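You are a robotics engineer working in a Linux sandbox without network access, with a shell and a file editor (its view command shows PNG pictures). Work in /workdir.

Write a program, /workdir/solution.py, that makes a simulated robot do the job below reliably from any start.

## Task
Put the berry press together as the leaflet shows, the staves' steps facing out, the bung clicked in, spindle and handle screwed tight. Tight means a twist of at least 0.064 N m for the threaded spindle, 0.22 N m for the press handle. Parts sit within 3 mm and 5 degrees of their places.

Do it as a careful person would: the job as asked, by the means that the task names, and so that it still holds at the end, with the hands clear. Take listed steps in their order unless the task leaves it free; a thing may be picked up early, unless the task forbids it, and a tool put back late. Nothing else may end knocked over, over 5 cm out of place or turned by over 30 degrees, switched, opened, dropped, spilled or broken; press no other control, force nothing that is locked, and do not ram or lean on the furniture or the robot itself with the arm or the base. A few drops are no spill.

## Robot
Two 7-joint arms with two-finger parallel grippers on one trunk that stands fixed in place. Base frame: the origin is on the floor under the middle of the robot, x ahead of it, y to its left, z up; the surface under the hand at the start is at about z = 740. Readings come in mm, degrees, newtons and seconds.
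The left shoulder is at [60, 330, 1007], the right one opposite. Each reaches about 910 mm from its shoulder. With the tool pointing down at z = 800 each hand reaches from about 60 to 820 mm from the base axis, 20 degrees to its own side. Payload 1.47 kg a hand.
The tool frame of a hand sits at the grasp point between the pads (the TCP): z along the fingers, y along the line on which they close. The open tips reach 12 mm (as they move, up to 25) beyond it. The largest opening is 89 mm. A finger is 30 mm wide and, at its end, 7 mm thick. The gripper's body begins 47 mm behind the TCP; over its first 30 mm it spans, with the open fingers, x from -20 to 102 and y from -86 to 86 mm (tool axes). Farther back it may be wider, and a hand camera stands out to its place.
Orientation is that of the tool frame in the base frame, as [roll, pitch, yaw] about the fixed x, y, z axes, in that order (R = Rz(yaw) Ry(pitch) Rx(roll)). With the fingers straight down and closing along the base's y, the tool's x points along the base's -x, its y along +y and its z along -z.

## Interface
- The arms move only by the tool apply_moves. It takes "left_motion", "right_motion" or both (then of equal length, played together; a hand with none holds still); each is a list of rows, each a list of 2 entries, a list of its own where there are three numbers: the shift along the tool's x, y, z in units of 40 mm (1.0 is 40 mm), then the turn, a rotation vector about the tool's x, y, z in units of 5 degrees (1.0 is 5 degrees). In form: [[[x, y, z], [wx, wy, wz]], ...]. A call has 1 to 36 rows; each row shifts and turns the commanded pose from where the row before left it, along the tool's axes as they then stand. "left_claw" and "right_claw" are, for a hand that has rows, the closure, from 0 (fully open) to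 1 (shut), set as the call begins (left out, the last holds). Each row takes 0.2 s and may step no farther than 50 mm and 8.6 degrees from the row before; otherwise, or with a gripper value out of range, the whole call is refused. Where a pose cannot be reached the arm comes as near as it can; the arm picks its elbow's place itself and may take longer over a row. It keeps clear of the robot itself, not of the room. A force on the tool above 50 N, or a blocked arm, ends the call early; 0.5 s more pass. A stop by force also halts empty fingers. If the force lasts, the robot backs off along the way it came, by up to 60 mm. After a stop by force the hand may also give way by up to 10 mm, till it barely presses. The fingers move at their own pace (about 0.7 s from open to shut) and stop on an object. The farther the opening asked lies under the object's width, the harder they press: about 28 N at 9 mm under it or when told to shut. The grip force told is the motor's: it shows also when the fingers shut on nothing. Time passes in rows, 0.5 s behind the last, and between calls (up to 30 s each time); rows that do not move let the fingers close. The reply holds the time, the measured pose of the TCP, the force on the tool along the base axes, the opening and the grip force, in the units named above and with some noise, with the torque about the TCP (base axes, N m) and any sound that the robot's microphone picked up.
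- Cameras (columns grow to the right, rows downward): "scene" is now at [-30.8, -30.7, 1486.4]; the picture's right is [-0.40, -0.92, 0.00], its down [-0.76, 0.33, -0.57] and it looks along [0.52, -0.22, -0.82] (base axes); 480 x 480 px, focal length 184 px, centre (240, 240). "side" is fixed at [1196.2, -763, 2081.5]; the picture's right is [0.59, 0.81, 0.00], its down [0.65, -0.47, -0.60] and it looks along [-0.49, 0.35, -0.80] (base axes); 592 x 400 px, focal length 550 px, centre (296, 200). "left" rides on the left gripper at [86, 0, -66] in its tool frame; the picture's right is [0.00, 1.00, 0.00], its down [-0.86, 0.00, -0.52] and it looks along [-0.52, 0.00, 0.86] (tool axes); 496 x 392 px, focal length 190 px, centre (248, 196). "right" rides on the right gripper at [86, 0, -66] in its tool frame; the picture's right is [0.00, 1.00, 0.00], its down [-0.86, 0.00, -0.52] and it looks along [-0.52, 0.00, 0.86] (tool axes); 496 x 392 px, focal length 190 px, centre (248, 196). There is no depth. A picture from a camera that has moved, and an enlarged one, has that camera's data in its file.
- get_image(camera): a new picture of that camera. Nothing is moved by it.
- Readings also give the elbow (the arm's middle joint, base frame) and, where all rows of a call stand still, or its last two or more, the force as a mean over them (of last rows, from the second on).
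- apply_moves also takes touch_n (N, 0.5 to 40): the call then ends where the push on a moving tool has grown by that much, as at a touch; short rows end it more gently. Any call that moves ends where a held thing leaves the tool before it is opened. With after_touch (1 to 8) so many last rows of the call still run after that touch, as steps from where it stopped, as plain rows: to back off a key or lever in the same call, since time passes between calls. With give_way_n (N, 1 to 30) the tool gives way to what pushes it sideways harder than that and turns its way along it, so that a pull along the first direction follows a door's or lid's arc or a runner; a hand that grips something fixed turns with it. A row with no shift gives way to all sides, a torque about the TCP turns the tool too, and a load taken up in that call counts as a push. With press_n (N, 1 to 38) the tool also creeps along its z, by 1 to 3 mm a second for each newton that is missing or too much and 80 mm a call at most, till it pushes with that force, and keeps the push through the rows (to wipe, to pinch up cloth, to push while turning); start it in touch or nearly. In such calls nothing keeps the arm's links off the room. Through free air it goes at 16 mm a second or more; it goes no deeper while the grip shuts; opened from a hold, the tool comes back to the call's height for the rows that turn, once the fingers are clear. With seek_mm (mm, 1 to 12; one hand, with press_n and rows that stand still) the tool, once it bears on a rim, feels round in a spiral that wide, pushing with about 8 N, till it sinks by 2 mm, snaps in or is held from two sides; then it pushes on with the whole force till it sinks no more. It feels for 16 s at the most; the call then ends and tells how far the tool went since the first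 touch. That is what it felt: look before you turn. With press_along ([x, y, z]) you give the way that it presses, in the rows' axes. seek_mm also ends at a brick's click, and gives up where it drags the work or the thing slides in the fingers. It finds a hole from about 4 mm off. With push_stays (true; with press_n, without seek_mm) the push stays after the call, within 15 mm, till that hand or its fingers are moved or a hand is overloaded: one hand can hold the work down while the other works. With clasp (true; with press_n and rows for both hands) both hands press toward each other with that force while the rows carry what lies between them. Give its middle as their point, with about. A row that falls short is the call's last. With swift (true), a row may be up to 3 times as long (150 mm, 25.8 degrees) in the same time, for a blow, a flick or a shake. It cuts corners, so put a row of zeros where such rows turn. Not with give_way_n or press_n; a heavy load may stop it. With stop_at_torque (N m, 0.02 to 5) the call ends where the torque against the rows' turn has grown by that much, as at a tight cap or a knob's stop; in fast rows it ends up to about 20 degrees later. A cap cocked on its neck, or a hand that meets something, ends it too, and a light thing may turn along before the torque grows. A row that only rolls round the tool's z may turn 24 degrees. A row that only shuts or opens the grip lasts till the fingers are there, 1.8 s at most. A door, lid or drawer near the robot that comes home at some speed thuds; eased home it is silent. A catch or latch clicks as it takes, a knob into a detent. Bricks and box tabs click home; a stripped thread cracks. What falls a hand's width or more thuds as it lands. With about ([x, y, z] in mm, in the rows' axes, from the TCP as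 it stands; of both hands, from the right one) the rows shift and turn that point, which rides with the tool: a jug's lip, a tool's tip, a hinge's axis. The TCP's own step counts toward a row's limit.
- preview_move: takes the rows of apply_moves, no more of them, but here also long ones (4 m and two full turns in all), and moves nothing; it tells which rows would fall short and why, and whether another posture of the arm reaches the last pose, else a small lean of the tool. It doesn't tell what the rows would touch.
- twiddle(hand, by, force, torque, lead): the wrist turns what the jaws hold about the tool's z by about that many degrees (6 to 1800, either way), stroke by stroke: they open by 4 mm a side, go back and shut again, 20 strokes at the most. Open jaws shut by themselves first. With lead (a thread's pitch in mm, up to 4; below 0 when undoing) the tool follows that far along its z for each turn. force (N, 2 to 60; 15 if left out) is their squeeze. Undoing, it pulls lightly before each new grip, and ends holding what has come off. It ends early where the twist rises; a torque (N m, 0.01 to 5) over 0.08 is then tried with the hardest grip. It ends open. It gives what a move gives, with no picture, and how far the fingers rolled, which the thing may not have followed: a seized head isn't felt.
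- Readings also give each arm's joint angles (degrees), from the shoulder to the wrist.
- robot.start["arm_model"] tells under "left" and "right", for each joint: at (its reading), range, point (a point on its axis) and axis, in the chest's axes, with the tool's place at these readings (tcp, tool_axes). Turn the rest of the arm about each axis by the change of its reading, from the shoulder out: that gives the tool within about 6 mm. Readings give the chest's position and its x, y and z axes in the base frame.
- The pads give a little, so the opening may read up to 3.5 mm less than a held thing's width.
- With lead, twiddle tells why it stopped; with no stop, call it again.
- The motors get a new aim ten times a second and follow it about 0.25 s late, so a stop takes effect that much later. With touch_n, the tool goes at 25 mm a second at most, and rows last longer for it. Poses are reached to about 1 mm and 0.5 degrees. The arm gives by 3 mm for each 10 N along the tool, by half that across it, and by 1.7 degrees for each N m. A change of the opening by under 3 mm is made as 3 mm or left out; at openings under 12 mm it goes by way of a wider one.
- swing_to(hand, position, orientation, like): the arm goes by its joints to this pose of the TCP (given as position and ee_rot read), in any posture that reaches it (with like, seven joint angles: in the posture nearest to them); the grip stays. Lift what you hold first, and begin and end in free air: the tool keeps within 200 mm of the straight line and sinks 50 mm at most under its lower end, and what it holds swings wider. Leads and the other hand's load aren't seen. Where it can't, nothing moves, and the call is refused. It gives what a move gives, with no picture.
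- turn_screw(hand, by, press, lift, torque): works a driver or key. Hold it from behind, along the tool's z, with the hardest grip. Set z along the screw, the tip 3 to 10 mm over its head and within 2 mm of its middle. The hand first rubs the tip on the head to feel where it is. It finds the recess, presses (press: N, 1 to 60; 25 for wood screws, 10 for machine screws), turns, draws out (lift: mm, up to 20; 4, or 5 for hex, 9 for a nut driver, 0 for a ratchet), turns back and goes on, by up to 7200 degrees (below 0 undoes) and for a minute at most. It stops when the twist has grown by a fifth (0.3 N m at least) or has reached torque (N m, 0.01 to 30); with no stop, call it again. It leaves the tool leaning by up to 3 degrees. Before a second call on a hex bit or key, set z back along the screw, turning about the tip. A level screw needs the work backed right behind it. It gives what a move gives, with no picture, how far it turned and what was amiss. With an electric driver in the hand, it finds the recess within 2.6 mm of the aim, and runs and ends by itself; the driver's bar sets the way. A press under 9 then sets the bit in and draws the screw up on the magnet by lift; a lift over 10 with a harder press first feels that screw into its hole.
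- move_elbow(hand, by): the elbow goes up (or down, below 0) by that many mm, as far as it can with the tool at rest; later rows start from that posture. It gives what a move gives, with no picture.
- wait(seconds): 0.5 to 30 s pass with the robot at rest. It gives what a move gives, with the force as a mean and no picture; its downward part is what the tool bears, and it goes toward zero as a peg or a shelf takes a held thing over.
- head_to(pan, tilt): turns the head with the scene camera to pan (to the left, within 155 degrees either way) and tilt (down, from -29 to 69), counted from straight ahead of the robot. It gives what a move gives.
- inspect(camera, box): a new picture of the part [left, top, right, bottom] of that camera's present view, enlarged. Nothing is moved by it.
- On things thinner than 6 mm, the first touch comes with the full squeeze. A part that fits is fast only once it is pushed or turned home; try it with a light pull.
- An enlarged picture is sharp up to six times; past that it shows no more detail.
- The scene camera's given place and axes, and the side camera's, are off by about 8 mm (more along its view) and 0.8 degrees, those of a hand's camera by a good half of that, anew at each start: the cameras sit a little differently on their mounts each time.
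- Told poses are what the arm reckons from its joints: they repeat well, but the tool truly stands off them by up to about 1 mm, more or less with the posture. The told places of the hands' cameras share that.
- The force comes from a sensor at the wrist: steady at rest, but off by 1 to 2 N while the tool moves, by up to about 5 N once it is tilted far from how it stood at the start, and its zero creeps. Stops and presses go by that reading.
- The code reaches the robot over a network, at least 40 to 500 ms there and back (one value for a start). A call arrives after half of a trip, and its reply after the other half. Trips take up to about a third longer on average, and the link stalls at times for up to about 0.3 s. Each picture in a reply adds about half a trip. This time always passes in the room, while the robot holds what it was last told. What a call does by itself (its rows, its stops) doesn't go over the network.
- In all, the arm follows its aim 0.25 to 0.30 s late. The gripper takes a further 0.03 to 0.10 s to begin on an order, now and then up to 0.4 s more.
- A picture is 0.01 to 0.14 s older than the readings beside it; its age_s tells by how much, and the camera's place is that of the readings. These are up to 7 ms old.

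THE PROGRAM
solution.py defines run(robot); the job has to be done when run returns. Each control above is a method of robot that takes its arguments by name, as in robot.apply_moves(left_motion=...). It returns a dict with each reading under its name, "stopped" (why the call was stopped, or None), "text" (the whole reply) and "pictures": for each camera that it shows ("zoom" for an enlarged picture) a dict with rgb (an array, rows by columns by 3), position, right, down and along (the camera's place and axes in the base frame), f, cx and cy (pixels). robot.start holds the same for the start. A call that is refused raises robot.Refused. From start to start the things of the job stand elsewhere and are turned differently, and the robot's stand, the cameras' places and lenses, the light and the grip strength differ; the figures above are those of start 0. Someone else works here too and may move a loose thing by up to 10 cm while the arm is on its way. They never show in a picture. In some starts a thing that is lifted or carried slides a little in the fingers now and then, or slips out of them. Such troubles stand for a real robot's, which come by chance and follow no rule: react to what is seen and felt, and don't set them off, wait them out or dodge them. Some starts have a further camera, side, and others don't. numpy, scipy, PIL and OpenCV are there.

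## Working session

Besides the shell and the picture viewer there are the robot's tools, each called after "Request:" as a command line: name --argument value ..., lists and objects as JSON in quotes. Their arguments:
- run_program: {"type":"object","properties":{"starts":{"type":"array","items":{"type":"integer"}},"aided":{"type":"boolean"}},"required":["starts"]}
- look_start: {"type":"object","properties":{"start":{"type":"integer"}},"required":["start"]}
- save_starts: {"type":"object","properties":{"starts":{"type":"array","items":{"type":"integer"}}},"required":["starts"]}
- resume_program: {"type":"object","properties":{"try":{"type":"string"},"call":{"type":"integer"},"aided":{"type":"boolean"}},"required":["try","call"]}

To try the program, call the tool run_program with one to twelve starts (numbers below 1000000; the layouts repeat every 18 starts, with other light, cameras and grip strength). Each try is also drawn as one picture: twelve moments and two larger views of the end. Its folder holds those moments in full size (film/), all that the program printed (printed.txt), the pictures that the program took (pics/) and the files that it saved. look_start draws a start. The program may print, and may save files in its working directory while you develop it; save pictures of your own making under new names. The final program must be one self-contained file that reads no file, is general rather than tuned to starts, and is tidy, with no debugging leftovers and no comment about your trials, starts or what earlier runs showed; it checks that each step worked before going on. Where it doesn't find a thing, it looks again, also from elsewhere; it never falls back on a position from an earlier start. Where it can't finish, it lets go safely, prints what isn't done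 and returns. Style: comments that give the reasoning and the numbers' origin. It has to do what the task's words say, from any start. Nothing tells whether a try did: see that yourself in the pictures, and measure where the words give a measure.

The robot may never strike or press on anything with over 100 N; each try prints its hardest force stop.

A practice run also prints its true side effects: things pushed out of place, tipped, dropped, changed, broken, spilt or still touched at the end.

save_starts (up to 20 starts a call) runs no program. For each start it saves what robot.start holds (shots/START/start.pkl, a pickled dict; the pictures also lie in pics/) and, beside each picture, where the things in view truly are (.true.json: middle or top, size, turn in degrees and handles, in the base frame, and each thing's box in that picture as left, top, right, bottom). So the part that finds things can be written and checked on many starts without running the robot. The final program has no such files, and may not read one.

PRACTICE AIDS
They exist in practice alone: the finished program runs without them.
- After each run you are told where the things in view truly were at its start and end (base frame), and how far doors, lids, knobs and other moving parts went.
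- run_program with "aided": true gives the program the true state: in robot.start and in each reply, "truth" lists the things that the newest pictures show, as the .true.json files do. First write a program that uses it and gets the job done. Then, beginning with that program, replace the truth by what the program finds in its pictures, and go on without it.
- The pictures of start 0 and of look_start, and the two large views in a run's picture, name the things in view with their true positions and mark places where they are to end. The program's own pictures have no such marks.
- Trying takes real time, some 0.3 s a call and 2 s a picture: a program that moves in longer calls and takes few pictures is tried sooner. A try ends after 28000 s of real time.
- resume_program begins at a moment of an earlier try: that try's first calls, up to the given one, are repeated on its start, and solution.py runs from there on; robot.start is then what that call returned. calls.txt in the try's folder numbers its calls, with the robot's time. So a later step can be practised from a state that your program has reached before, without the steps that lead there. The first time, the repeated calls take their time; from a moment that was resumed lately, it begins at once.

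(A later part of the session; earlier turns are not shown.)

```bash
cd /workdir && cat src/f_job.py | sed -n 430,860p
```

```text
        trace('lifted', part.kind.name, arm.force - f0, arm.force, arm.reply['stopped'])  # DEV
        self.check_hold(arm)
        if arm.reply['stopped']:    # no loose part resists that much
            arm.move(tool)
            if gap(part.pose, self.base.pose @ seat.pose)[0] < 15:      # it has caught in its seat
                return self.release(arm, self.base.pose @ raised(seat.pose, -seat.drop), self.base)
            self.release(arm, part.pose, None)
            self.doubt(part)
            raise Setback(f'what the fingers took for the {part.kind.name} is stuck')
        part.lost_at, part.decoys = None, []
        arm.move(raised(tool, stance.hover[2, 3] - stance.tool[2, 3]))
        self.check_hold(arm)

    def sight(self, arm, part):
        """Locate the part from just above it."""
        before, picture = part.pose, arm.close_up([part], 25)
        upright = before[2, 2] > 0.5
        spin = 0 if upright and part.kind.fold == ROUND else 1
        # From above a lean is hard to see, so it is allowed for only where nothing else fits.
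        free = 0 if abs(part.skin()[:, 2].min() - TABLE) < 1 else 1
        score = refit([part], [picture], self.things, (4, 4, 0, 0, 0, 4 * spin),
                      (20, 20, 0, 4 * free, 4 * free, 20 * spin))
        trace('sight', score, part.pose[:3, 3] - before[:3, 3], gap(part.pose, before)[1])  # DEV
        if part.kind is STAVE or not upright:
            score = choose_lookalike(part, [picture], self.things, 2)
        if score < SEEN:
            part.pose = before
            self.doubt(part)
            raise Setback(f'the {part.kind.name} is not where it was')

    def descend(self, arm, pose, stance, slack=2.0):
        """Down to `pose`, or to within `slack` of it, through what should be free air."""
        for _ in range(2):          # the force reads 1 to 2 N off while the tool moves
            arm.feel(pose, 3.0, step=5)
            self.check_hold(arm)
            if not arm.reply['stopped'] or gap(arm.tool, pose)[0] < slack:
                return self.check_arrival(arm, pose, stance)
            trace('touch', arm.tool[:3, 3] - pose[:3, 3], arm.force)  # DEV
            arm.move(raised(arm.tool, 4))
        if not stance.seat:
            arm.failures.append(stance.tool)
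        raise Setback(f'the {arm.side} hand met something on its way down')

    def see_held(self, arm):
        """Find whether the part has slid down or swivelled between the pads on the way."""
        part, pads = arm.load, arm.tool @ shift(z=PAD_MIDDLE)
        pads = pads @ turn(y=np.degrees(np.arctan2(-pads[2, 0], -pads[2, 2])))  # z points down
        before, picture = part.pose, arm.close_up([part], 20)
        results = [(SEEN - 0.1, before)]
        # The more freedom a guess has, the more must speak for it; most of all with the
        # spindle, whose two long edges fit any lean nearly as well.
        doubt = 0.08 if part.kind is SPINDLE else 0.03
        guesses = [(slide, (0, 1, 3, 0, 0, 0), slide / 500) for slide in (0, 5, 10)]
        guesses += [(5, (0, 1, 8, 0, 30, 0), doubt), (5, (10, 1, 20, 0, 25, 0), doubt + 0.05)]
        for slide, spread, handicap in guesses:
            part.pose = shift(*slide * pads[:3, 2]) @ before
            score = fit([part], [picture], self.things, spread, pads)
            results.append((score - handicap, part.pose))
        score, part.pose = max(results, key=lambda result: result[0])
        d = inverse(pads) @ part.pose @ inverse(before) @ pads; trace('held', score, d[:3, 3], rotation_vector(d), [float(round(r[0], 2)) for r in results[1:]])  # DEV

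    def see_press(self, arm):
        base = self.base
        before, picture = base.pose, arm.close_up([base])
        # The parts in it have play, so the base alone counts.
        score = refit([base], [picture], self.things, (2, 2, 2, 0, 0, 0.5), (15, 15, 2, 0, 0, 8),
                      before)
        correct_depth(base, picture, base.middle, (0, 0, 1), base.pose[2, 3] - TABLE)
        trace('press', score, base.pose[:3, 3], rotation_vector(turn(z=180) @ base.pose)[2])  # DEV
        if score < SEEN:
            base.pose = before
            raise Setback('the base is not where it was')

    def deliver(self, arm, seat):
        """Bring the held part to its seat, or to a stop on the table."""
        part = arm.load
        grip = copy.copy(arm.grip)
        grip.tool = inverse(part.local)
        stance = self.first_leg(part, {(arm, grip): 0}, seat)
        if not stance:
            self.put_aside(arm)
            raise Setback(f'the {part.kind.name} cannot get to its seat as it is held')
        trace('deliver', 'seat' if stance.seat else stance.tool[:3, 3], stance.cost, *arm.split(stance.tool))  # DEV
        self.approach(stance)
        self.see_held(arm)
        goal = stance.part_pose
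        tool = goal @ inverse(part.local)
        lean = np.degrees(np.arccos(np.clip(-tool[2, 2], -1, 1)))
        if (self.planner(part).spare(arm, tool, grip.loose) < -0.5 or arm.strain(tool) == np.inf
                or stance.seat and lean > seat.lean + 1):
            raise Awkward(f'the {part.kind.name} has shifted in the fingers')
        if stance.seat:
            return self.insert(part, seat, inverse(self.base.pose) @ goal, stance)
        arm.move(raised(tool, stance.hover[2, 3] - stance.tool[2, 3]))
        self.descend(arm, raised(tool, 8), stance)
        left = arm.feel(raised(tool, -4), 1.5, step=1.5) - 4
        trace('set down', left, arm.force)  # DEV
        self.check_hold(arm)
        self.release(arm, goal, None)
        self.withdraw(arm)

    def release(self, arm, pose, host):
        arm.load.put(pose, host)
        arm.jaws(arm.grip.loose)

    # --- setting in

    def insert(self, part, seat, local, stance):
        """Lower the held part into its seat, whose pose in the base's frame is `local`."""
        arm = self.right

        def tool(height, offset=(0, 0)):
            return shift(*offset, height) @ self.base.pose @ local @ inverse(part.local)

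        part.haunts.append((self.base, raised(local, -seat.drop)))
        top = stance.hover[2, 3] - stance.tool[2, 3]
        arm.move(tool(top))
        self.see_press(arm)
        if top > seat.entry + 50:
            # Seen from close by, the base shares the errors with which the part was seen.
            self.descend(arm, tool(seat.entry + 12), stance)
            self.see_press(arm)
        self.descend(arm, tool(seat.entry + 6), stance)
        free, rim = arm.force[2], seat.entry
        arm.sounds.clear()
        # A thread is wide at its mouth, and each try to start it tugs at the parts around.
        for offset in PECKS[:7] if seat.thread else PECKS:
            aim = tool(rim + 4, offset)
            if arm.tool[2, 3] < aim[2, 3] - 1:      # off the rim first, so as not to drag on it
                arm.move(raised(arm.tool, aim[2, 3] - arm.tool[2, 3]), step=8)
            arm.settle(aim, 0.3)
            left = arm.feel(tool(-2, offset), 2.5) - 2
            rim = max(rim, left)    # it seems higher if the part has slid down since it was seen
            trace('insert', np.round(offset, 1), left, arm.force, arm.tool[:2, 3] - tool(0)[:2, 3])  # DEV
            if 1 < left < max(rim - 2.2, 4) and not seat.thread:    # in, but rubbing
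                left = arm.feel(tool(-0.5, offset), seat.push) - 0.5
                trace('pushed', left, arm.force)  # DEV
            self.check_hold(arm)
            # Far under the rim, what is left to go is only such a slide.
            if (left < 10 and self.start_thread(part, free) if seat.thread
                    else left < np.clip(seat.entry / 2, 4, 12)):
                return self.release(arm, self.base.pose @ raised(local, -seat.drop), self.base)
        raise Setback(f'{seat.name} would not enter its seat')

    def finish(self, part, seat):
        """Fasten the part that was just let go, and make sure of it."""
        arm = self.right
        if seat.thread:
            self.screw(part, seat)
            return part.kind is SPINDLE and self.square_plate()
        self.withdraw(arm)
        if part.kind is HOOP:
            return self.level_hoop(part)
        self.check_seated(part, seat)
        if part.kind is BUNG:
            self.click(part)

    def misfit(self, part):
        """How far the part is off its place, as the right camera shows it now: the greater of
        its top's offset in mm and its turn in degrees."""
        expected, picture = part.pose, self.right.close_up([part], 20)
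        top = 0, 0, part.kind.shape.skin[:, 2].max()
        spin = 0 if part.kind.fold == ROUND else 6
        score = fit([part], [picture], self.things, (3, 3, 5, 1, 1, spin))
        rise = (carry(part.pose, top) - carry(expected, top))[2]
        if abs(rise) < 7:           # no more than the error in depth from this far
            correct_depth(part, picture, carry(part.pose, top), (0, 0, 1), rise)
        offset = np.linalg.norm(carry(part.pose, top) - carry(expected, top))
        angle = abs(rotation_vector(inverse(expected) @ part.pose)).max()
        trace('seated', part.kind.name, score, rise, offset, rotation_vector(inverse(expected) @ part.pose))  # DEV
        part.pose = expected
        return max(offset, 0.75 * angle) if score > SEEN else np.inf

    def check_seated(self, part, seat, tolerance=3.0):
        """Look whether the part is where it was left; in doubt, also from the other side."""
        arm = self.right
        if self.misfit(part) < tolerance:
            return
        for yaw in (130, 230):
            pose = arm.aim(part.middle, 260, yaw + arm.azimuth(part.pose), 25)
            if self.travel(arm, pose) and self.misfit(part) < tolerance:
                return
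        self.lose(part)
        raise Setback(f'{seat.name} does not sit as it should')

    def start_thread(self, part, free):
        """Turn the part by 200 degrees under a light push, so that it stays on when let go.
        True if it then resists a pull. `free` is what the tool bears with the part in the air."""
        arm = self.right
        down = (-arm.tool[2, :3]).tolist()
        arm.play(PAUSE, press_n=5, press_along=down)
        axis = shift(*part.pose[:3, 3])
        poses = [axis @ turn(z=-8 * k) @ inverse(axis) @ arm.tool for k in range(1, 26)]
        arm.play(arm.rows(poses), press_n=5, press_along=down, stop_at_torque=0.15)
        self.check_hold(arm)
        height = arm.tool[2, 3]
        trace('rolled', arm.tool[:3, 3], arm.force, arm.reply['stopped'])  # DEV
        # The arm gives, so each of these steps either lifts the part or pulls 3 N harder.
        for _ in range(8):
            arm.move(raised(arm.tool, 1.2))
            trace('pulled', arm.tool[2, 3] - height, arm.force, free)  # DEV
            self.check_hold(arm)
            if arm.force[2] < free - 3:
                arm.move(raised(arm.tool, -1.5))
                return True
            if arm.tool[2, 3] > height + 2.5:
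                break
        return False

    def screw(self, part, seat):
        """Screw the part down until it is tight, and feel whether it has got all the way."""
        arm, thread = self.right, seat.thread
        tips, tight = Grip((0, 0, thread.hold), 0, thread.width, 5), False
        for _ in range(8):          # twice the turns that the thread is long
            self.withdraw(arm)
            part.local = raised(part.local, self.touch(part, thread.top))
            left = part.local[2, 3] - thread.home
            if tight:
                self.withdraw(arm)
                if abs(left) > 3:
                    raise Impasse(f'{seat.name} has seized {left:.0f} mm short of its place')
                return
            arm.move(raised(arm.tool, 5))
            arm.jaws(tips.loose)
            yaw = arm.split(arm.tool)[1] + arm.azimuth(arm.tool)
            tool = tool_pose((part.pose @ tips.tool)[:3, 3], yaw)
            arm.move(tool, step=5)
            arm.settle(tool)
            trace('ready', left, arm.tool[:3, 3], gap(arm.tool, tool))  # DEV
            height = arm.tool[2, 3]
            reply = arm.read(self.robot.twiddle(hand='right', by=720, force=20,
                                                torque=thread.torque, lead=thread.pitch))
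            trace('twiddle', arm.tool[:3, 3], re.findall(r'(?:fingers|strokes|stopped).*', reply['text']))  # DEV
            part.local = raised(part.local, arm.tool[2, 3] - height)
            tight = 'torque asked for' in reply['text']
        raise Impasse(f'{seat.name} does not get tight')

    def reach_for(self, part, grips, turns):
        """Bring the right hand over a seated part, ready for the easiest of the grips."""
        planner = self.planner(part)
        stances = [planner.stance(self.right, grip, part.pose, 30, turns=turns) for grip in grips]
        if not any(stances):
            raise Setback(f'the fingers cannot get at the {part.kind.name}')
        stance = min(filter(None, stances), key=lambda stance: stance.cost)
        self.right.jaws(stance.grip.loose)
        self.approach(stance)
        return stance

    def touch(self, part, height):
        """Put the shut fingertips on the part's top, which should be `height` over its
        underside. Returns how much higher it is."""
        stance = self.reach_for(part, [Grip((0, 0, height), 0, 0, 0)], ANY_TURN)
        self.descend(self.right, raised(stance.tool, 12), stance)
        left = self.right.feel(raised(stance.tool, -5), 2.0) - 5
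        trace('top', left, self.right.force)  # DEV
        return left

    def click(self, bung):
        """Press the bung home with the shut fingers: open ones would slip on it at 28 N."""
        arm = self.right

        def is_home():
            return [s for s in arm.sounds if s in ('snap', 'click', 'pop')][-1:] not in ([], ['pop'])

        left = self.touch(bung, 36)
        if left > 1.8 or left < -3:
            self.withdraw(arm)
            if left < 0:
                self.lose(bung)
                raise Setback('the bung has fallen over')
            self.take_out(bung, raised(bung.pose, left))
            raise Awkward('the bung stands on the rim of its hole')
        for force in (10, 18, 25, 30, 34, 38):      # push fits take 5 to 35 N
            if not is_home():
                arm.play(PAUSE, press_n=force)
                trace('click', force, arm.tool[:3, 3], arm.force, arm.sounds)  # DEV
        self.withdraw(arm)
        if not is_home():
            self.lose(bung)
            raise Setback('the bung did not click in')
        bung.local = raised(bung.local, -1.5)

    def see_from_above(self, part, spread):
        """The pose of a seated part as seen from straight over the press, where the errors in
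        depth do no harm. The base is located in the same view, so that other errors cancel."""
        arm, point = self.right, carry(self.base.pose, (0, 0, part.local[2, 3]))
        poses = [arm.aim(point, 260, yaw + arm.azimuth(self.base.pose), 31)
                 for yaw in (180, 150, 210, 120, 240)]
        if not any(self.travel(arm, pose) for pose in sorted(poses, key=arm.strain)):
            raise Setback('the camera cannot get over the press')
        self.see_press(arm)
        place = part.pose
        score = fit([part], [arm.close_up([part], 15)], self.things, spread)
        seen, part.pose = part.pose, place
        trace('above', part.kind.name, score, seen[:3, 3] - place[:3, 3], rotation_vector(seen @ inverse(place)))  # DEV
        if score < SEEN:
            self.lose(part)
            raise Setback(f'the {part.kind.name} is not in its seat')
        return seen

    def square_plate(self):
        """The spindle can drag the plate round. Jaws that shut on its cleat turn it back."""
        arm, plate = self.right, next(part for part in self.base.riders if part.kind is PLATE)
        for _ in range(3):
            seen = self.see_from_above(plate, (3, 3, 0, 0, 0, 30))
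            if gap(seen, plate.pose)[1] < 2.5 and gap(seen, plate.pose)[0] < 2.5:
                return
            # The hand leans away from the spindle. Each degree moves the cleat's end by 0.6 mm.
            play = 6 + 0.7 * gap(seen, plate.pose)[1]
            stance = self.reach_for(plate, [Grip((30, 0, 18.5), 180, 31, play, -35, PAD)], None)
            self.descend(arm, stance.tool, stance)
            arm.settle(stance.tool)
            arm.jaws(0)
            arm.jaws(stance.grip.loose)
            self.withdraw(arm)
        raise Setback('the plate does not stay square')

    def level_hoop(self, hoop):
        """Pushed by one lug the snug hoop stays up on the other side, and it springs aside when
        let go. So it is taken by either lug in turn, centred and pushed down."""
        arm = self.right
        for count, lug in enumerate([(-80, 0, 4), (80, 0, 4)] * 3):
            seen = self.see_from_above(hoop, (5, 5, 8 if count else 20, 8, 8, 5))
            offset = carry(seen, lug) - carry(hoop.pose, lug)
            aside = np.linalg.norm((seen - hoop.pose)[:2, 3])
            if count >= 2 and aside < 1.2 + 0.2 * count and gap(seen, hoop.pose)[1] < 3:
                return
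            stance = self.reach_for(hoop, [Grip(lug, across, 15.5, 6) for across in (0, 180)],
                                    [STILL])
            self.descend(arm, shift(*offset) @ stance.tool, stance)
            arm.settle(shift(*offset) @ stance.tool)
            arm.jaws(0)
            rest = arm.force[2]
            for _ in range(16):
                arm.move(raised(stance.tool, arm.tool[2, 3] - 1.8 - stance.tool[2, 3]), step=3)
                trace('lug', arm.tool[:3, 3] - stance.tool[:3, 3], arm.force, [(t['centre'], t['handles']) for t in truths(self, 'hoop')])  # DEV
                if arm.force[2] - rest > 10:
                    break
            arm.jaws(stance.grip.loose)
            self.withdraw(arm)
            trace('hoop', [(t['centre'], t['handles']) for t in truths(self, 'hoop')])  # DEV
        raise Setback('the hoop does not stay centred')

    # --- the whole

    def advance(self, seat):
        """The next move toward getting a part into that seat. True once it is in for good."""
        if self.part not in self.things:
            self.part = self.next_part(seat.kind)
        part = self.part
        if part.kind is HOOP and not part.host:
            # Once it has slipped over the staves, lifting it would pull them out.
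            for place in seat.pose, seat.pose @ ABOUT:
                distance, angle = gap(part.pose, self.base.pose @ raised(place, 10))
                if distance < 15 and angle < 12:
                    part.put(self.base.pose @ place, self.base)
        if part.host is self.base:
            self.finish(part, seat)
            self.part, self.left.failures, self.right.failures = None, [], []
            return True
        if isinstance(part.host, Arm):
            self.deliver(part.host, seat)
        else:
            self.pick(part, seat)
        return False

    def persist(self, aim, step):
        """Repeat `step` until it returns True, with a new look around after each setback."""
        setbacks, unsure = 0, False
        for _ in range(40):
            try:
                if unsure and self.bearings:
                    self.take_stock(self.overview())
                unsure = False
                if step():
                    return
            except (Setback, self.robot.Refused) as why:
                print(f'Setback in {aim}: {why}.')
                for arm in self.left, self.right:
                    self.withdraw(arm)
                    if not arm.load:
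                        arm.jaws(FULL_OPENING)      # out of the camera's view
                if not isinstance(why, Awkward):
                    unsure, setbacks = True, setbacks + 1
                    if setbacks > 7:
                        break
        raise Impasse(f'{aim} did not succeed')

    def put_aside(self, arm):
        """Leave what the hand holds on a bare spot in easy reach, to settle as it will."""
        part = arm.load
        planner = self.planner(part)
        for spot in planner.free_spots(shift(400, 120 * arm.sign)):
            low = shift(*spot - part.middle[:2], TABLE - part.skin()[:, 2].min()) @ arm.tool
            if (np.linalg.norm(spot - arm.shoulder[:2]) < 580 and arm.strain(low) < np.inf
                    and planner.spare(arm, raised(low, 4), arm.grip.loose) > 0
                    and self.travel(arm, raised(low, CRUISE), low)):
                arm.feel(raised(low, 15), 3.0, step=5)
                arm.feel(raised(low, -15), 2.0)
                trace('aside', arm.tool[:3, 3] - low[:3, 3], arm.force)  # DEV
                self.check_hold(arm)
                self.release(arm, part.pose, None)
                return self.lose(part)

    def leave(self):
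        """Let go of everything and take the hands away."""
        for arm in self.left, self.right:
            try:
                self.withdraw(arm)
                if arm.load:
                    self.put_aside(arm)
                    self.withdraw(arm)
                self.park(arm)
            except (Setback, self.robot.Refused) as why:
                print(f'The {arm.side} hand could not be put away: {why}.')


def run(robot):
    job, to_do = Job(robot), list(SEATS)
    try:
        job.persist('finding the parts', job.get_bearings)
        while to_do:
            trace('=====', to_do[0].name, job.right.reply['time'])  # DEV
            job.persist(f'fitting {to_do[0].name}', lambda: job.advance(to_do[0]))
            to_do.pop(0)
        print('The press is together.')
    except Impasse as why:
        print(f'Giving up: {why}. Not done: {", ".join(seat.name for seat in to_do)}.')
    job.leave()
```

```bash
cd /workdir && cat src/c_arm.py; cut -c1-190 runs/035_start229/log.txt | sed -n 70,120p
```

```text
# ----------------------------------------------------------------------------------- arm

FULL_OPENING = 88.8
# The hand camera in the tool frame, from the task: columns right, down, along, position.
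CAMERA = np.array([[0, -0.8556, -0.5176, 86], [1, 0, 0, 0], [0, -0.5176, 0.8556, -66],
                   [0, 0, 0, 1]])
# From the arm model: the two long links, and the wrist's centre behind and beside the TCP.
UPPER_ARM, FOREARM, WRIST_BEHIND, WRIST_ASIDE = 297.7, 351.2, 247.0, 76.0
LONGEST_STRETCH = UPPER_ARM + FOREARM - 9       # the elbow is kept a little bent
HIGH = TABLE + 345                  # the hands clear the leaflet, the tallest thing, by 50 mm
PARKED_JOINTS = [-30, -32, -5, 126, -3, 85, -84]        # either arm, with the elbow up


def gripper_boxes(opening):
    """The hand as boxes (low corner, high corner) in the tool frame, for y >= 0 only: it is
    symmetric. The first five are one finger with its links, then comes the palm."""
    half, tip = opening / 2, tip_length(opening)
    return np.array([
        [(-PAD, half, tip - 8), (PAD, half + 7, tip)],
        [(-PAD, half, tip - 40), (PAD, half + 12, tip - 8)],
        [(-PAD, half, tip - 47), (PAD, half + 17, tip - 34)],
        [(-19, half, tip - 56), (19, min(half + 34, 80), tip - 47)],
        [(-20, min(half, 20), -75), (20, min(half + 50, 86), tip - 56)],
        [(-22, -50, -70), (30, 50, -46.5)],
        [(-42, -64, -165), (42, 64, -66)],              # body
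        [(62, -27, -125), (120, 27, -50)],              # camera
        [(-62, -30, -126), (-33, 30, -73)],             # connector
        [(-62, -62, -300), (62, 62, -150)],             # flange
    ], float)


class Arm:
    """One arm, with its latest readings and its camera."""

    def __init__(self, robot, side):
        self.robot, self.side = robot, side
        self.sign = 1 if side == 'left' else -1
        self.shoulder = np.array([60, 330 * self.sign, 1007.0])
        self.parking = tool_pose((310, 520 * self.sign, HIGH), 180 - 50 * self.sign)
        self.mount = STILL          # the camera's true pose in the frame of its told one
        self.calibrated = False
        self.table_colour = None
        self.riders, self.grip = [], None       # the part that it holds, and how
        self.grasp = 0.0            # the opening with which it took that part
        self.failures = []          # poses that it turned out not to reach
        self.sounds = []
        self.why = ''  # DEV
        self.read(robot.start)

    @property
    def pose(self):
        return self.tool

    @property
    def load(self):
        return self.riders[0] if self.riders else None

    def read(self, reply):
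        self.reply = reply
        for line in reply.get('text', '').splitlines():
            if line.startswith('heard'):
                self.sounds += re.findall(r'\w+', line)[1:]
        self.tool = shift(*reply[self.side + '_position'])
        self.tool[:3, :3] = Rotation.from_euler('xyz', reply[self.side + '_ee_rot'],
                                                degrees=True).as_matrix()
        self.force = np.array(reply[self.side + '_force'])
        self.opening = reply[self.side + '_gripper_width']
        return reply

    # --- reach

    def azimuth(self, pose):
        x, y = pose[:2, 3] - self.shoulder[:2]
        return np.degrees(np.arctan2(y, x))

    def wrist(self, pose):
        """From the shoulder to the wrist's centre, with the elbow up."""
        axis = pose[:3, 2]
        behind = pose[:3, 3] - WRIST_BEHIND * axis - self.shoulder
        aside = behind - axis * (behind @ axis)
        return behind - WRIST_ASIDE * aside / max(np.linalg.norm(aside), 1e-6)

    def split(self, pose):
        """The pose's lean (a rotation vector) and its yaw counted from the arm's direction."""
        pivot = np.cross((0, 0, -1), pose[:3, 2])
        size = np.linalg.norm(pivot)
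        lean = pivot / max(size, 1e-9) * np.degrees(np.arctan2(size, -pose[2, 2]))
        upright = turn(*-lean) @ pose
        yaw = np.degrees(np.arctan2(-upright[0, 1], upright[1, 1]))
        return lean, (yaw - self.azimuth(pose)) % 360

    def strain(self, pose):
        """0 for an easy pose, growing toward the arm's limits, infinite beyond them."""
        stretch = np.linalg.norm(self.wrist(pose))
        # The last joint's stops lie at yaws of 5 and 355 when the elbow is up.
        winding = abs(self.split(pose)[1] - 180)
        if not 135 < stretch < LONGEST_STRETCH or winding > 160:
            return np.inf
        return (max(0, stretch - 610) / 10 + max(0, 220 - stretch) / 20
                + max(0, winding - 110) / 15)

    def failed_at(self, pose):
        return any(distance < 30 and angle < 20
                   for distance, angle in (gap(pose, failure) for failure in self.failures))

    # --- moving

    def path(self, start, end, step=45.0, from_here=False):
        """Poses on the straight way, turning so that the last joint never meets its stop."""
        (lean0, yaw0), (lean1, yaw1) = self.split(start), self.split(end)
        if from_here:
            joint = self.reply[self.side + '_joint angles'][6]
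            yaw0 += 360 * round((180 + self.sign * joint - yaw0) / 360)
        if gap(start, end)[1] < 15 and abs(yaw1 - yaw0) > 300:
            yaw1 += 360 * round((yaw0 - yaw1) / 360)
        yaw0, yaw1 = yaw0 + self.azimuth(start), yaw1 + self.azimuth(end)
        way = end[:3, 3] - start[:3, 3]
        angle = abs(yaw1 - yaw0) + np.linalg.norm(lean1 - lean0)
        count = int(max(np.linalg.norm(way) / step, angle / 8)) + 1
        return [shift(*start[:3, 3] + s * way) @ turn(*lean0 + s * (lean1 - lean0))
                @ turn(z=yaw0 + s * (yaw1 - yaw0)) @ DOWN
                for s in np.arange(1, count + 1) / count]

    def rows(self, poses):
        """The rows that lead through the poses, in units of 40 mm and 5 degrees."""
        steps = [inverse(a) @ b for a, b in zip([self.tool] + poses, poses)]
        return [[(s[:3, 3] / 40).tolist(), (rotation_vector(s) / 5).tolist()] for s in steps]

    def play(self, rows, opening=None, **options):
        """Run the rows. Returns why they were stopped, or None."""
        if opening is not None:
            options[self.side + '_claw'] = float(np.clip(1 - opening / FULL_OPENING, 0, 1))
        for first in range(0, len(rows), 36):
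            options[self.side + '_motion'] = rows[first:first + 36]
            if self.read(self.robot.apply_moves(**options))['stopped']:
                break
        return self.reply['stopped']

    def track(self, stops, step):
        poses = self.path(self.tool, stops[0], step, from_here=True)
        for start, end in zip(stops, stops[1:]):
            poses += self.path(start, end, step)
        return poses

    def move(self, *stops, step=45.0, **options):
        return self.play(self.rows(self.track(stops, step)), **options)

    def reaches(self, *stops):
        """Whether the arm can follow that way from its present posture."""
        poses = self.track(stops, 45)
        poses = poses[::-(len(poses) // 36 + 1)][::-1]      # a preview has 36 rows at most
        try:
            reply = self.robot.preview_move(**{self.side + '_motion': self.rows(poses)})
        except self.robot.Refused:  # too long to be previewed
            return False
        self.why = re.findall('.*fall short.*', reply['text'])  # DEV
        return 'fall short' not in reply['text']

    def feel(self, pose, force, step=2.0):
        """Go toward `pose` until the push has grown by `force`. Rows of 2 mm make 10 mm/s,
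        at which the late stop adds little. Returns how far above `pose` the tool ends."""
        self.move(pose, step=step, touch_n=force)
        return self.tool[2, 3] - pose[2, 3]

    def settle(self, pose, tolerance=0.5):
        """Go there and take out the error that the joints' friction leaves."""
        for _ in range(5):
            distance, angle = gap(self.tool, pose)
            if distance < tolerance and angle < 0.4:
                break
            self.move(pose)

    def jaws(self, opening):
        self.play([[[0, 0, 0], [0, 0, 0]]], opening)

    def lift_elbow(self):
        """The elbow sags sideways over many moves, which would eat up the joints' ranges."""
        wrist = self.wrist(self.tool)
        length = np.linalg.norm(wrist)
        along = (UPPER_ARM ** 2 - FOREARM ** 2 + length ** 2) / (2 * length)
        rise = wrist[2] / length
        highest = (self.shoulder[2] + along * rise
                   + np.sqrt(max(0, (UPPER_ARM ** 2 - along ** 2) * (1 - rise ** 2))))
        sag = highest - self.reply[self.side + '_elbow'][2]
        if sag > 45:
            try:
                self.read(self.robot.move_elbow(hand=self.side, by=float(min(sag, 150))))
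            except self.robot.Refused:
                pass

    def swing(self, pose, joints):
        """Go there by the joints, to the posture nearest to `joints`. False if that is refused."""
        orientation = Rotation.from_matrix(pose[:3, :3]).as_euler('xyz', degrees=True)
        try:
            self.read(self.robot.swing_to(hand=self.side, position=pose[:3, 3].tolist(),
                                          orientation=orientation.tolist(), like=list(joints)))
        except self.robot.Refused as why:
            trace('swing refused', self.reply[self.side + '_joint angles'], why)  # DEV
            return False
        trace('swung', self.reply[self.side + '_joint angles'], self.reply['stopped'])  # DEV
        return True

    def unwind(self):
        """Take the parking place in the posture with the most freedom. Straight moves can leave
        the shoulder half a turn from that, with two of its joints near their stops."""
        joints = self.reply[self.side + '_joint angles']
        if (gap(self.tool, self.parking)[0] < 60
                and abs(np.subtract(joints, PARKED_JOINTS)).max() < 25
                or self.swing(self.parking, PARKED_JOINTS)):
            return
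        # They can also fold the wrist over, which is undone by way of a nearly straight wrist.
        centre = shift(*self.shoulder + self.wrist(self.parking)) @ turn(z=self.azimuth(self.parking))
        if self.swing(centre @ turn(y=-70) @ inverse(centre) @ self.parking,
                      PARKED_JOINTS - 70 * np.eye(7)[5]):
            self.swing(self.parking, PARKED_JOINTS)

    # --- looking

    def camera(self):
        return self.tool @ CAMERA @ self.mount

    def aim(self, point, distance, yaw, tilt):
        """The tool's pose from which the camera looks straight at `point`."""
        camera = tool_pose((0, 0, 0), yaw, tilt) @ CAMERA
        return tool_pose(point - distance * camera[:3, 2] - camera[:3, 3], yaw, tilt)

    def picture(self, box=None):
        if box is None:
            data = self.robot.get_image(camera=self.side)['pictures'][self.side]
        else:
            data = self.robot.inspect(camera=self.side, box=box)['pictures']['zoom']
        return Picture(self, data)

    def close_up(self, things, border=15.0):
        """A picture enlarged on the things, with a border of so many mm."""
        whole = self.robot.start['pictures'][self.side]
        size = np.array(whole['rgb'].shape[1::-1])
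        points = carry(inverse(self.camera()), np.vstack([thing.skin() for thing in things]))
        scale = whole['f'] / points[:, 2:].clip(30)
        low = ((points[:, :2] - border) * scale).min(0) + (whole['cx'], whole['cy'])
        high = ((points[:, :2] + border) * scale).max(0) + (whole['cx'], whole['cy'])
        low, high = low.clip(0, size), high.clip(0, size)
        half = size / 2 * np.clip(((high - low) / size).max(), 1 / 6, 1)   # sharp up to six times
        middle = np.clip((low + high) / 2, half, size - half)
        return self.picture([round(value) for value in (*middle - half, *middle + half)])

    def quarters(self):
        """The whole view in four enlarged pictures that overlap a little."""
        height, width = self.robot.start['pictures'][self.side]['rgb'].shape[:2]
        w, h = round(0.54 * width), round(0.54 * height)
        pictures = [self.picture([u, v, u + w, v + h])
                    for u in (0, width - w) for v in (0, height - h)]
        for picture in pictures:
            picture.mask = picture.without(self.riders)
        return pictures

Setback in fitting: the right arm fell short of its aim.
    [115] pick bung [296.   387.18 748.55] right grip 15 cost 12.4 16.79 [279.82 271.01 765.78] yaw [ 15.   -25.98   0.  ] 317.82
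    [115] no preview False right [-30.0, -32.1, -5.1, 126.7, -2.8, 85.1, -84.2] [289.27 383.3  906.43] [ 15.   -25.98   0.  ] 317.82 ['right hand would fall short: row 33 (row 33: the arm wo
    [115] short 4.9 0.26 [51.4, 56.6, 49.4, 63.5, -70.7, 66.1, -103.9] []
    [116] sight 0.68 [-2.61 -0.57  0.  ] 4.93
    [116] lookalike bung [0.68, 0.43]
Setback in fitting: the right arm fell short of its aim.
    [116] pick bung [292.68 387.98 748.55] left grip 6 cost 5.03 24.01 [376.   347.18 766.82] yaw [-0.  0.  0.] 191.06
    [117] sight 0.75 [2.9  1.28 0.  ] 0.04
    [117] lookalike bung [0.75, 0.56]
    [117] gripped 16.0 [0.5 0.4 0.2] [0.55 0.36]
    [117] lifted bung [-0.1 -0.2 -0.2] [0.4 0.2 0. ] None
    [117] deliver [375.98 347.74 766.8 ] 23.85 [-0.16 -0.32 -0.  ] 206.8
    [118] held 0.59 [ 0.   -0.68 -2.42] [0. 0. 0.] [0.59, 0.33, 0.19, 0.36, 0.55]
    [118] set down 2.42 [0.5 0.4 0.2]
    [118] pick bung [376.   347.18 748.55] right grip 5 cost 2.18 11.0 [281.44 221.75 783.52] yaw [ 27.5  -47.63   0.  ] 143.86
    [118] no preview False right [-27.7, -32.5, -7.1, 127.1, -3.7, 85.2, -83.2] [353.9  334.42 904.15] [ 27.5  -47.63   0.  ] 143.86 ['right hand would fall short: row 25, 26, 27, 28, 29 (ro
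    [118] no preview True right [-27.5, -32.3, -7.0, 126.8, -3.6, 85.2, -83.0] [353.9  334.42 904.15] [ 27.5  -47.63   0.  ] 143.86 ['right hand would fall short: row 25, 26, 27, 28, 29 (row
Setback in fitting: the right arm fell short of its aim.
    [118] pick bung [376.   347.18 748.55] right grip 15 cost 13.35 16.85 [276.19 195.74 765.78] yaw [ 15.   -25.98   0.  ] 324.67
    [118] short 4.48 0.36 [43.7, 49.7, 42.1, 73.0, -63.3, 55.6, -109.2] []
    [119] sight 0.66 [-3.11 -2.02  0.  ] 0.49
    [119] lookalike bung [0.66, 0.57]
    [119] gripped 13.7 [ 2.2 -0.4  1. ] [0.84 0.44]
    [119] lifted bung [ 0.1 -0.2 -0.3] [ 2.3 -0.6  0.7] None
    [119] deliver [275.98 194.96 765.55] 16.86 [ 30.09 -51.79   0.  ] 142.04
    [120] held 0.51 [0.13 0.66 2.1 ] [-0.    1.41  0.  ] [0.46, 0.44, 0.12, 0.51, 0.48]
    [120] set down 0.08 [ 3.7 -1.   1.8]
    [120] pick bung [296.   207.18 758.  ] right grip 0 cost 0.03 0.53 direct yaw [-0.  0.  0.] 173.72
    [121] sight 0.59 [-0.02  1.39  0.  ] 0.0
    [121] gripped 16.0 [0.  0.4 0.5] [0.37 0.32]
    [121] lifted bung [-0.6 -0.1 -0.2] [-0.6  0.3  0.3] None
    [121] deliver seat 0.48 [-0.09 -0.05 -0.  ] 187.0
    [122] held 0.58 [-3.77 -0.47  3.8 ] [-0.    1.81  0.  ] [0.55, 0.32, 0.23, 0.57, 0.58]
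    [123] press 0.85 [ 455.7  -199.62  740.  ] -0.02
    [124] press 0.84 [ 455.64 -199.59  740.  ] 0.01
    [124] insert [0. 0.] -1.35 [-0.3  0.4  0. ] [-0.29  0.11]
    [125] seated bung 0.72 -0.59 1.94 [-0.04 -1.05 -0.01]
    [125] top -0.3 [-0.4  0.1  0.6]
    [125] click 10 [ 373.  -199.5  822.6] [-3.6 -0.4  9.7] []
    [125] click 18 [ 374.4 -199.   822.3] [-5.1 -0.6 18.4] []
    [125] click 25 [ 375.5 -198.7  822.2] [-7.4 -1.6 27.1] []
    [125] click 30 [ 375.6 -198.6  822.2] [-9.5 -2.6 32.3] []
    [125] click 34 [ 375.5 -198.3  822.2] [-9.3 -3.6 34. ] []
    [125] click 38 [ 375.7 -197.9  822.3] [-10.4  -4.2  36.8] []
DONE
cpu 102.683192436
```

```bash
cd /workdir && cat src/e_plan.py
```

```text
# ------------------------------------------------------------------------------ planning

# Hands and loads travel this far over the table: above the spindle in its holder (118 mm),
# the tallest loose thing, wherever someone may have put it.
CRUISE = 135.0
# Room kept around each of gripper_boxes. The fingers get little because there is little:
# a pad passes the neighbouring staves by 1.8 mm.
MARGINS = np.array([0.5, 0.5, 1, 0, 0, 1, 8, 8, 8, 12])
WRIST_RADIUS = 85.0
# Costs are in rough units of risk: 3 for a grip that leans by 15 degrees, 2 for a tight spot.
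RELAY_COST = 8.0

# How a part is screwed on. The fingertips hold it `hold` mm over its underside, where it is
# `width` wide. `torque` is well over what the task calls tight and well under what strips the
# thread. Its underside ends at the height `home` in the base, its top `top` mm above that.
Thread = namedtuple('Thread', 'hold width pitch torque home top')


class Seat:
    """A part's place in the press."""

    def __init__(self, name, kind, pose, entry, push=6.0, lean=8.0, drop=0.0, thread=None):
        """`pose` is where the hand lets go, in the base's frame. `entry` is how far above that
        the part meets the rim that guides it, `push` the force to get it down from there,
        `lean` how far the hand may lean, and `drop` how far the part sinks once let go."""
        self.name, self.kind, self.pose, self.thread = name, kind, pose, thread
        self.entry, self.push, self.lean, self.drop = entry, push, lean, drop


class Stance:
    """Where a hand is when it holds a part in one place, and how hard that is."""

    def __init__(self, arm, grip, tool, rise, cost, seat=None):
        self.arm, self.grip, self.tool, self.cost, self.seat = arm, grip, tool, cost, seat
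        self.hover = raised(tool, rise)
        self.part_pose = tool @ inverse(grip.tool)


def box_distances(boxes, *coordinates):
    """From each box (low corner, high corner) to the nearest of the points; 500 at the most."""
    squares = sum(np.maximum(np.maximum(low - values, values - high), 0) ** 2
                  for (low, high), values in zip(np.float32(boxes).T[..., None], coordinates))
    return np.sqrt(squares.min(1, initial=500 ** 2))


def makeshift_grips(part):
    """Grips with level jaws, wherever the part, as it lies now, goes between the pads."""
    skin, grips = part.skin(), []
    x, y = np.linalg.eigh(np.cov(skin[:, :2].T))[1][:, 1]       # the way that it is longest
    yaws = np.degrees(np.arctan2(y, x)) + np.arange(0, 360, 15)
    for yaw, tilt in product(yaws, (0, 20, -20, 40, -40)):
        frame = tool_pose(part.middle, yaw, tilt)
        points = carry(inverse(frame), skin)
        for x, depth in product(range(-50, 51, 10), (7, 11, 16, 24)):
            between = points[abs(points[:, 0] - x) < PAD]
            tip = between[:, 2].min(initial=np.inf) + depth
            held = between[between[:, 2] < tip]
            low, high = held[:, 1].min(initial=0), held[:, 1].max(initial=0)
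            # Both pads have to touch it 3 mm inside their edges, or it would squirt out.
            inside = held[(abs(held[:, 0] - x) < PAD - 3) & (held[:, 2] < tip - 3)]
            near, far = (inside[abs(inside[:, 1] - y) < 0.8][:, ::2] for y in (low, high))
            if not len(near) or not len(far) or not 4 < high - low < 82:
                continue
            skew = cKDTree(near).query(far)[0].min() / (high - low)
            if skew < 0.5:          # the pads' friction
                lever = np.linalg.norm(near.mean(0))
                grips.append(Grip(carry(frame, (x, (low + high) / 2, tip)), yaw, high - low, 2.5,
                                  tilt, cost=10 * skew + lever / 8 + abs(tilt) / 10 + 40 / depth))
    return turned(inverse(part.pose), grips)


class Planner:
    """Finds grips, places and ways for one part among the other things."""

    def __init__(self, things, area, part=None):
        self.things, self.part, self.area = things, part, area
        others = [thing for thing in things if thing is not part]
        nothing = [np.zeros((0, 3))]
        self.points = np.vstack(nothing + [thing.skin() for thing in others])
        self.columns = np.ascontiguousarray(self.points.T, np.float32)  # far faster to work on
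        self.underfoot = np.vstack(nothing + [thing.skin() for thing in others
                                              if thing.kind is not LEAFLET])

    def spare(self, arm, tool, opening, load=None):
        """The room that the hand has beyond its margins; below 0 it would touch something.
        `load` holds the points of what it carries, in the tool frame."""
        boxes, into = gripper_boxes(opening), inverse(tool).astype(np.float32)
        x, y, z = into[:3, :3] @ self.columns + into[:3, 3:]
        wrist = carry(into, arm.wrist(tool) + arm.shoulder)
        room = box_distances([(wrist, wrist)], x, y, z)[0] - WRIST_RADIUS
        if load is not None:
            room = min(room, box_distances([(load.min(0), load.max(0))], x, y, z)[0],
                       carry(tool, load)[:, 2].min() - TABLE)
        near = (abs(x - 30) < 120) & (abs(y) < 115)
        distances = box_distances(boxes, x[near], abs(y[near]), z[near])
        up = tool[2, :3] * (1, -np.sign(tool[2, 1]), 1)
        heights = tool[2, 3] + (boxes * up).min(1).sum(1) - TABLE
        # The table's height is known well, so coming near it is no cause for worry.
        # Fingertips may seem to dip into it by 3 mm, as they get there by touch.
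        heights[0] += 3
        heights = np.where(heights < MARGINS, heights, heights + 20)
        return min(room, (np.minimum(distances, heights) - MARGINS).min())

    def rise(self, pose):
        """How far the part has to be lifted from there to travel freely."""
        skin = carry(pose, self.part.kind.shape.skin)
        near = np.linalg.norm(self.underfoot[:, :2] - skin.mean(0)[:2], axis=1)
        top = self.underfoot[near < self.part.kind.radius + 50, 2].max(initial=0)
        return max(max(top + 20, TABLE + CRUISE) - skin[:, 2].min(), 30)

    def stance(self, arm, grip, pose, rise, seat=None, turns=None):
        """The best stance with that grip on the part at `pose`, or None. The grip is tried
        in the given `turns` about the part's axis, else in those that make no difference."""
        threaded = seat and seat.thread
        options = []
        for symmetry in ANY_TURN if threaded else turns or self.part.kind.symmetries:
            tool = pose @ symmetry @ grip.tool
            if -tool[2, 2] < np.cos(np.radians(seat.lean if seat else 62)):
                continue
            if abs(tool[2, 1]) > 0.7 or arm.failed_at(tool):
                continue
            # Starting a thread takes more than half a turn of the wrist in one go.
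            yaw = arm.split(tool)[1]
            if threaded and yaw < 240:
                continue
            cost = arm.strain(tool) + arm.strain(raised(tool, rise)) + abs(yaw - 180) / 200
            if cost < np.inf:       # jaws are best kept level
                options.append((cost + grip.cost + 20 * tool[2, 1] ** 2, tool))
        best = None
        for cost, tool in sorted(options, key=lambda option: option[0]):
            if best and cost >= best.cost:
                break
            spare = min(self.spare(arm, raised(tool, up), grip.loose) for up in (0, 30))
            cost += 12 / (2 + np.clip(spare, 0, 10)) - 1
            if spare > 0 and (not best or cost < best.cost):
                best = Stance(arm, grip, tool, rise, cost, seat)
        return best

    def stances(self, holds, pose, seat=None):
        """For each (arm, grip) that can hold the part at `pose`, its best stance."""
        rise = self.rise(pose)
        found = {hold: self.stance(*hold, pose, rise, seat) for hold in holds}
        return {hold: stance for hold, stance in found.items() if stance}

    def makeshift_stance(self, arms):
        """The best stance in which to take the part anyhow, or None."""
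        rise, best = self.rise(self.part.pose), None
        with_part = Planner(self.things, self.area)     # which the open hand must clear too
        for grip in sorted(makeshift_grips(self.part), key=lambda grip: grip.cost):
            if best and grip.cost > best.cost:
                break
            found = [with_part.stance(arm, grip, self.part.pose, rise, turns=[STILL])
                     for arm in arms]
            best = min(filter(None, found + [best]), key=lambda s: s.cost, default=None)
        return best

    def free_spots(self, goal):
        """Bare places on the table, the roomiest and nearest to the way to `goal` first."""
        (x0, y0), (x1, y1) = self.area
        border = max(self.part.kind.radius, 50)
        spots = np.mgrid[x0 + border:x1 - border:20, y0 + border:y1 - border:20].reshape(2, -1).T
        room = cKDTree(self.points[:, :2]).query(spots)[0] - self.part.kind.radius
        detour = sum(np.linalg.norm(spots - end[:2, 3], axis=1) for end in (self.part.pose, goal))
        chosen = []
        for k in np.argsort(detour - 6 * room.clip(max=70)):
            if room[k] > 0 and all(np.linalg.norm(spots[k] - spot) > 55 for spot in chosen):
                chosen.append(spots[k])
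        return chosen[:30]

    def relays(self, holds, onward, goal, rests, thorough=False):
        """For each of `holds`, the best stance in which to set the part down so that one of
        the holds in `onward` can take it on. Both map holds to what they cost besides."""
        best, floor = {}, min(onward.values(), default=0)
        takers = sorted(onward, key=onward.get)
        for rank, spot in enumerate(self.free_spots(goal)):
            for rest in rests:
                span = 360 / self.part.kind.fold if rest is STILL else 360
                for yaw in np.arange(0, span, 30):
                    pose = shift(*spot, TABLE) @ turn(z=yaw) @ rest
                    rise = self.rise(pose)
                    taker = next(filter(None, (self.stance(*hold, pose, rise)
                                               for hold in takers)), None)
                    if not taker:
                        continue
                    extra = taker.cost + onward[taker.arm, taker.grip] + rank / 10
                    found = self.stances(holds, pose)
                    for hold, stance in found.items():
                        stance.cost += extra + RELAY_COST
                        if hold not in best or stance.cost < best[hold].cost:
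                            best[hold] = stance
            # The longer the search has gone on, the less choosy it is.
            cheapest = min((stance.cost for stance in best.values()), default=np.inf)
            if cheapest < RELAY_COST + floor + rank / 2 + 2 and not thorough:
                break
        return best

    def route(self, holds, all_holds, seat, goal):
        """The best first leg toward the seat, whose pose is `goal`: one of `holds` (mapped to
        their costs), in the stance where it lets go. Up to two stops on the table are tried.
        Only the right hand works at the press."""
        def total(stance):
            return stance.cost + holds[stance.arm, stance.grip]

        def costs(stances):
            return {hold: stance.cost for hold, stance in stances.items()}

        def at_seat(some):
            return self.stances([hold for hold in some if hold[0].side == 'right'], goal, seat)

        rests = self.part.kind.rests
        legs = list(at_seat(holds).values())
        if min(map(total, legs), default=np.inf) > RELAY_COST + 3:
            last = costs(at_seat(all_holds))
            legs += self.relays(holds, last, goal, rests[:1]).values()
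            if not legs:
                before_last = costs(self.relays(all_holds, last, goal, rests[:1], thorough=True))
                legs += self.relays(holds, before_last, goal, rests).values()
        return min(legs, key=total, default=None)

    def way(self, arm, goal):
        """The stops of a trip to `goal`: up, across and down, as low as is safe."""
        load = carry(arm.load.local, arm.load.kind.shape.skin) if arm.load else None

        def within_reach(pose):
            inward = shift(*-15 * turn(z=arm.azimuth(pose))[:3, 0])
            for _ in range(15):
                if np.linalg.norm(arm.wrist(pose)) > LONGEST_STRETCH:
                    pose = inward @ pose
            return pose

        ends = arm.tool, goal
        wanted = min(15, *(self.spare(arm, end, arm.opening, load) - 1 for end in ends))
        ways = []
        for extra in (0, 30, 60, 100, 150, 200):
            top = max(end[2, 3] for end in ends) + extra
            stops = [within_reach(raised(end, top - end[2, 3])) for end in ends] + [goal]
            spare = min(self.spare(arm, pose, arm.opening, load) for pose in arm.track(stops, 25))
            if spare >= wanted:
                return stops
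            ways.append((spare, stops))
        return max(ways, key=lambda way: way[0])[1]
```

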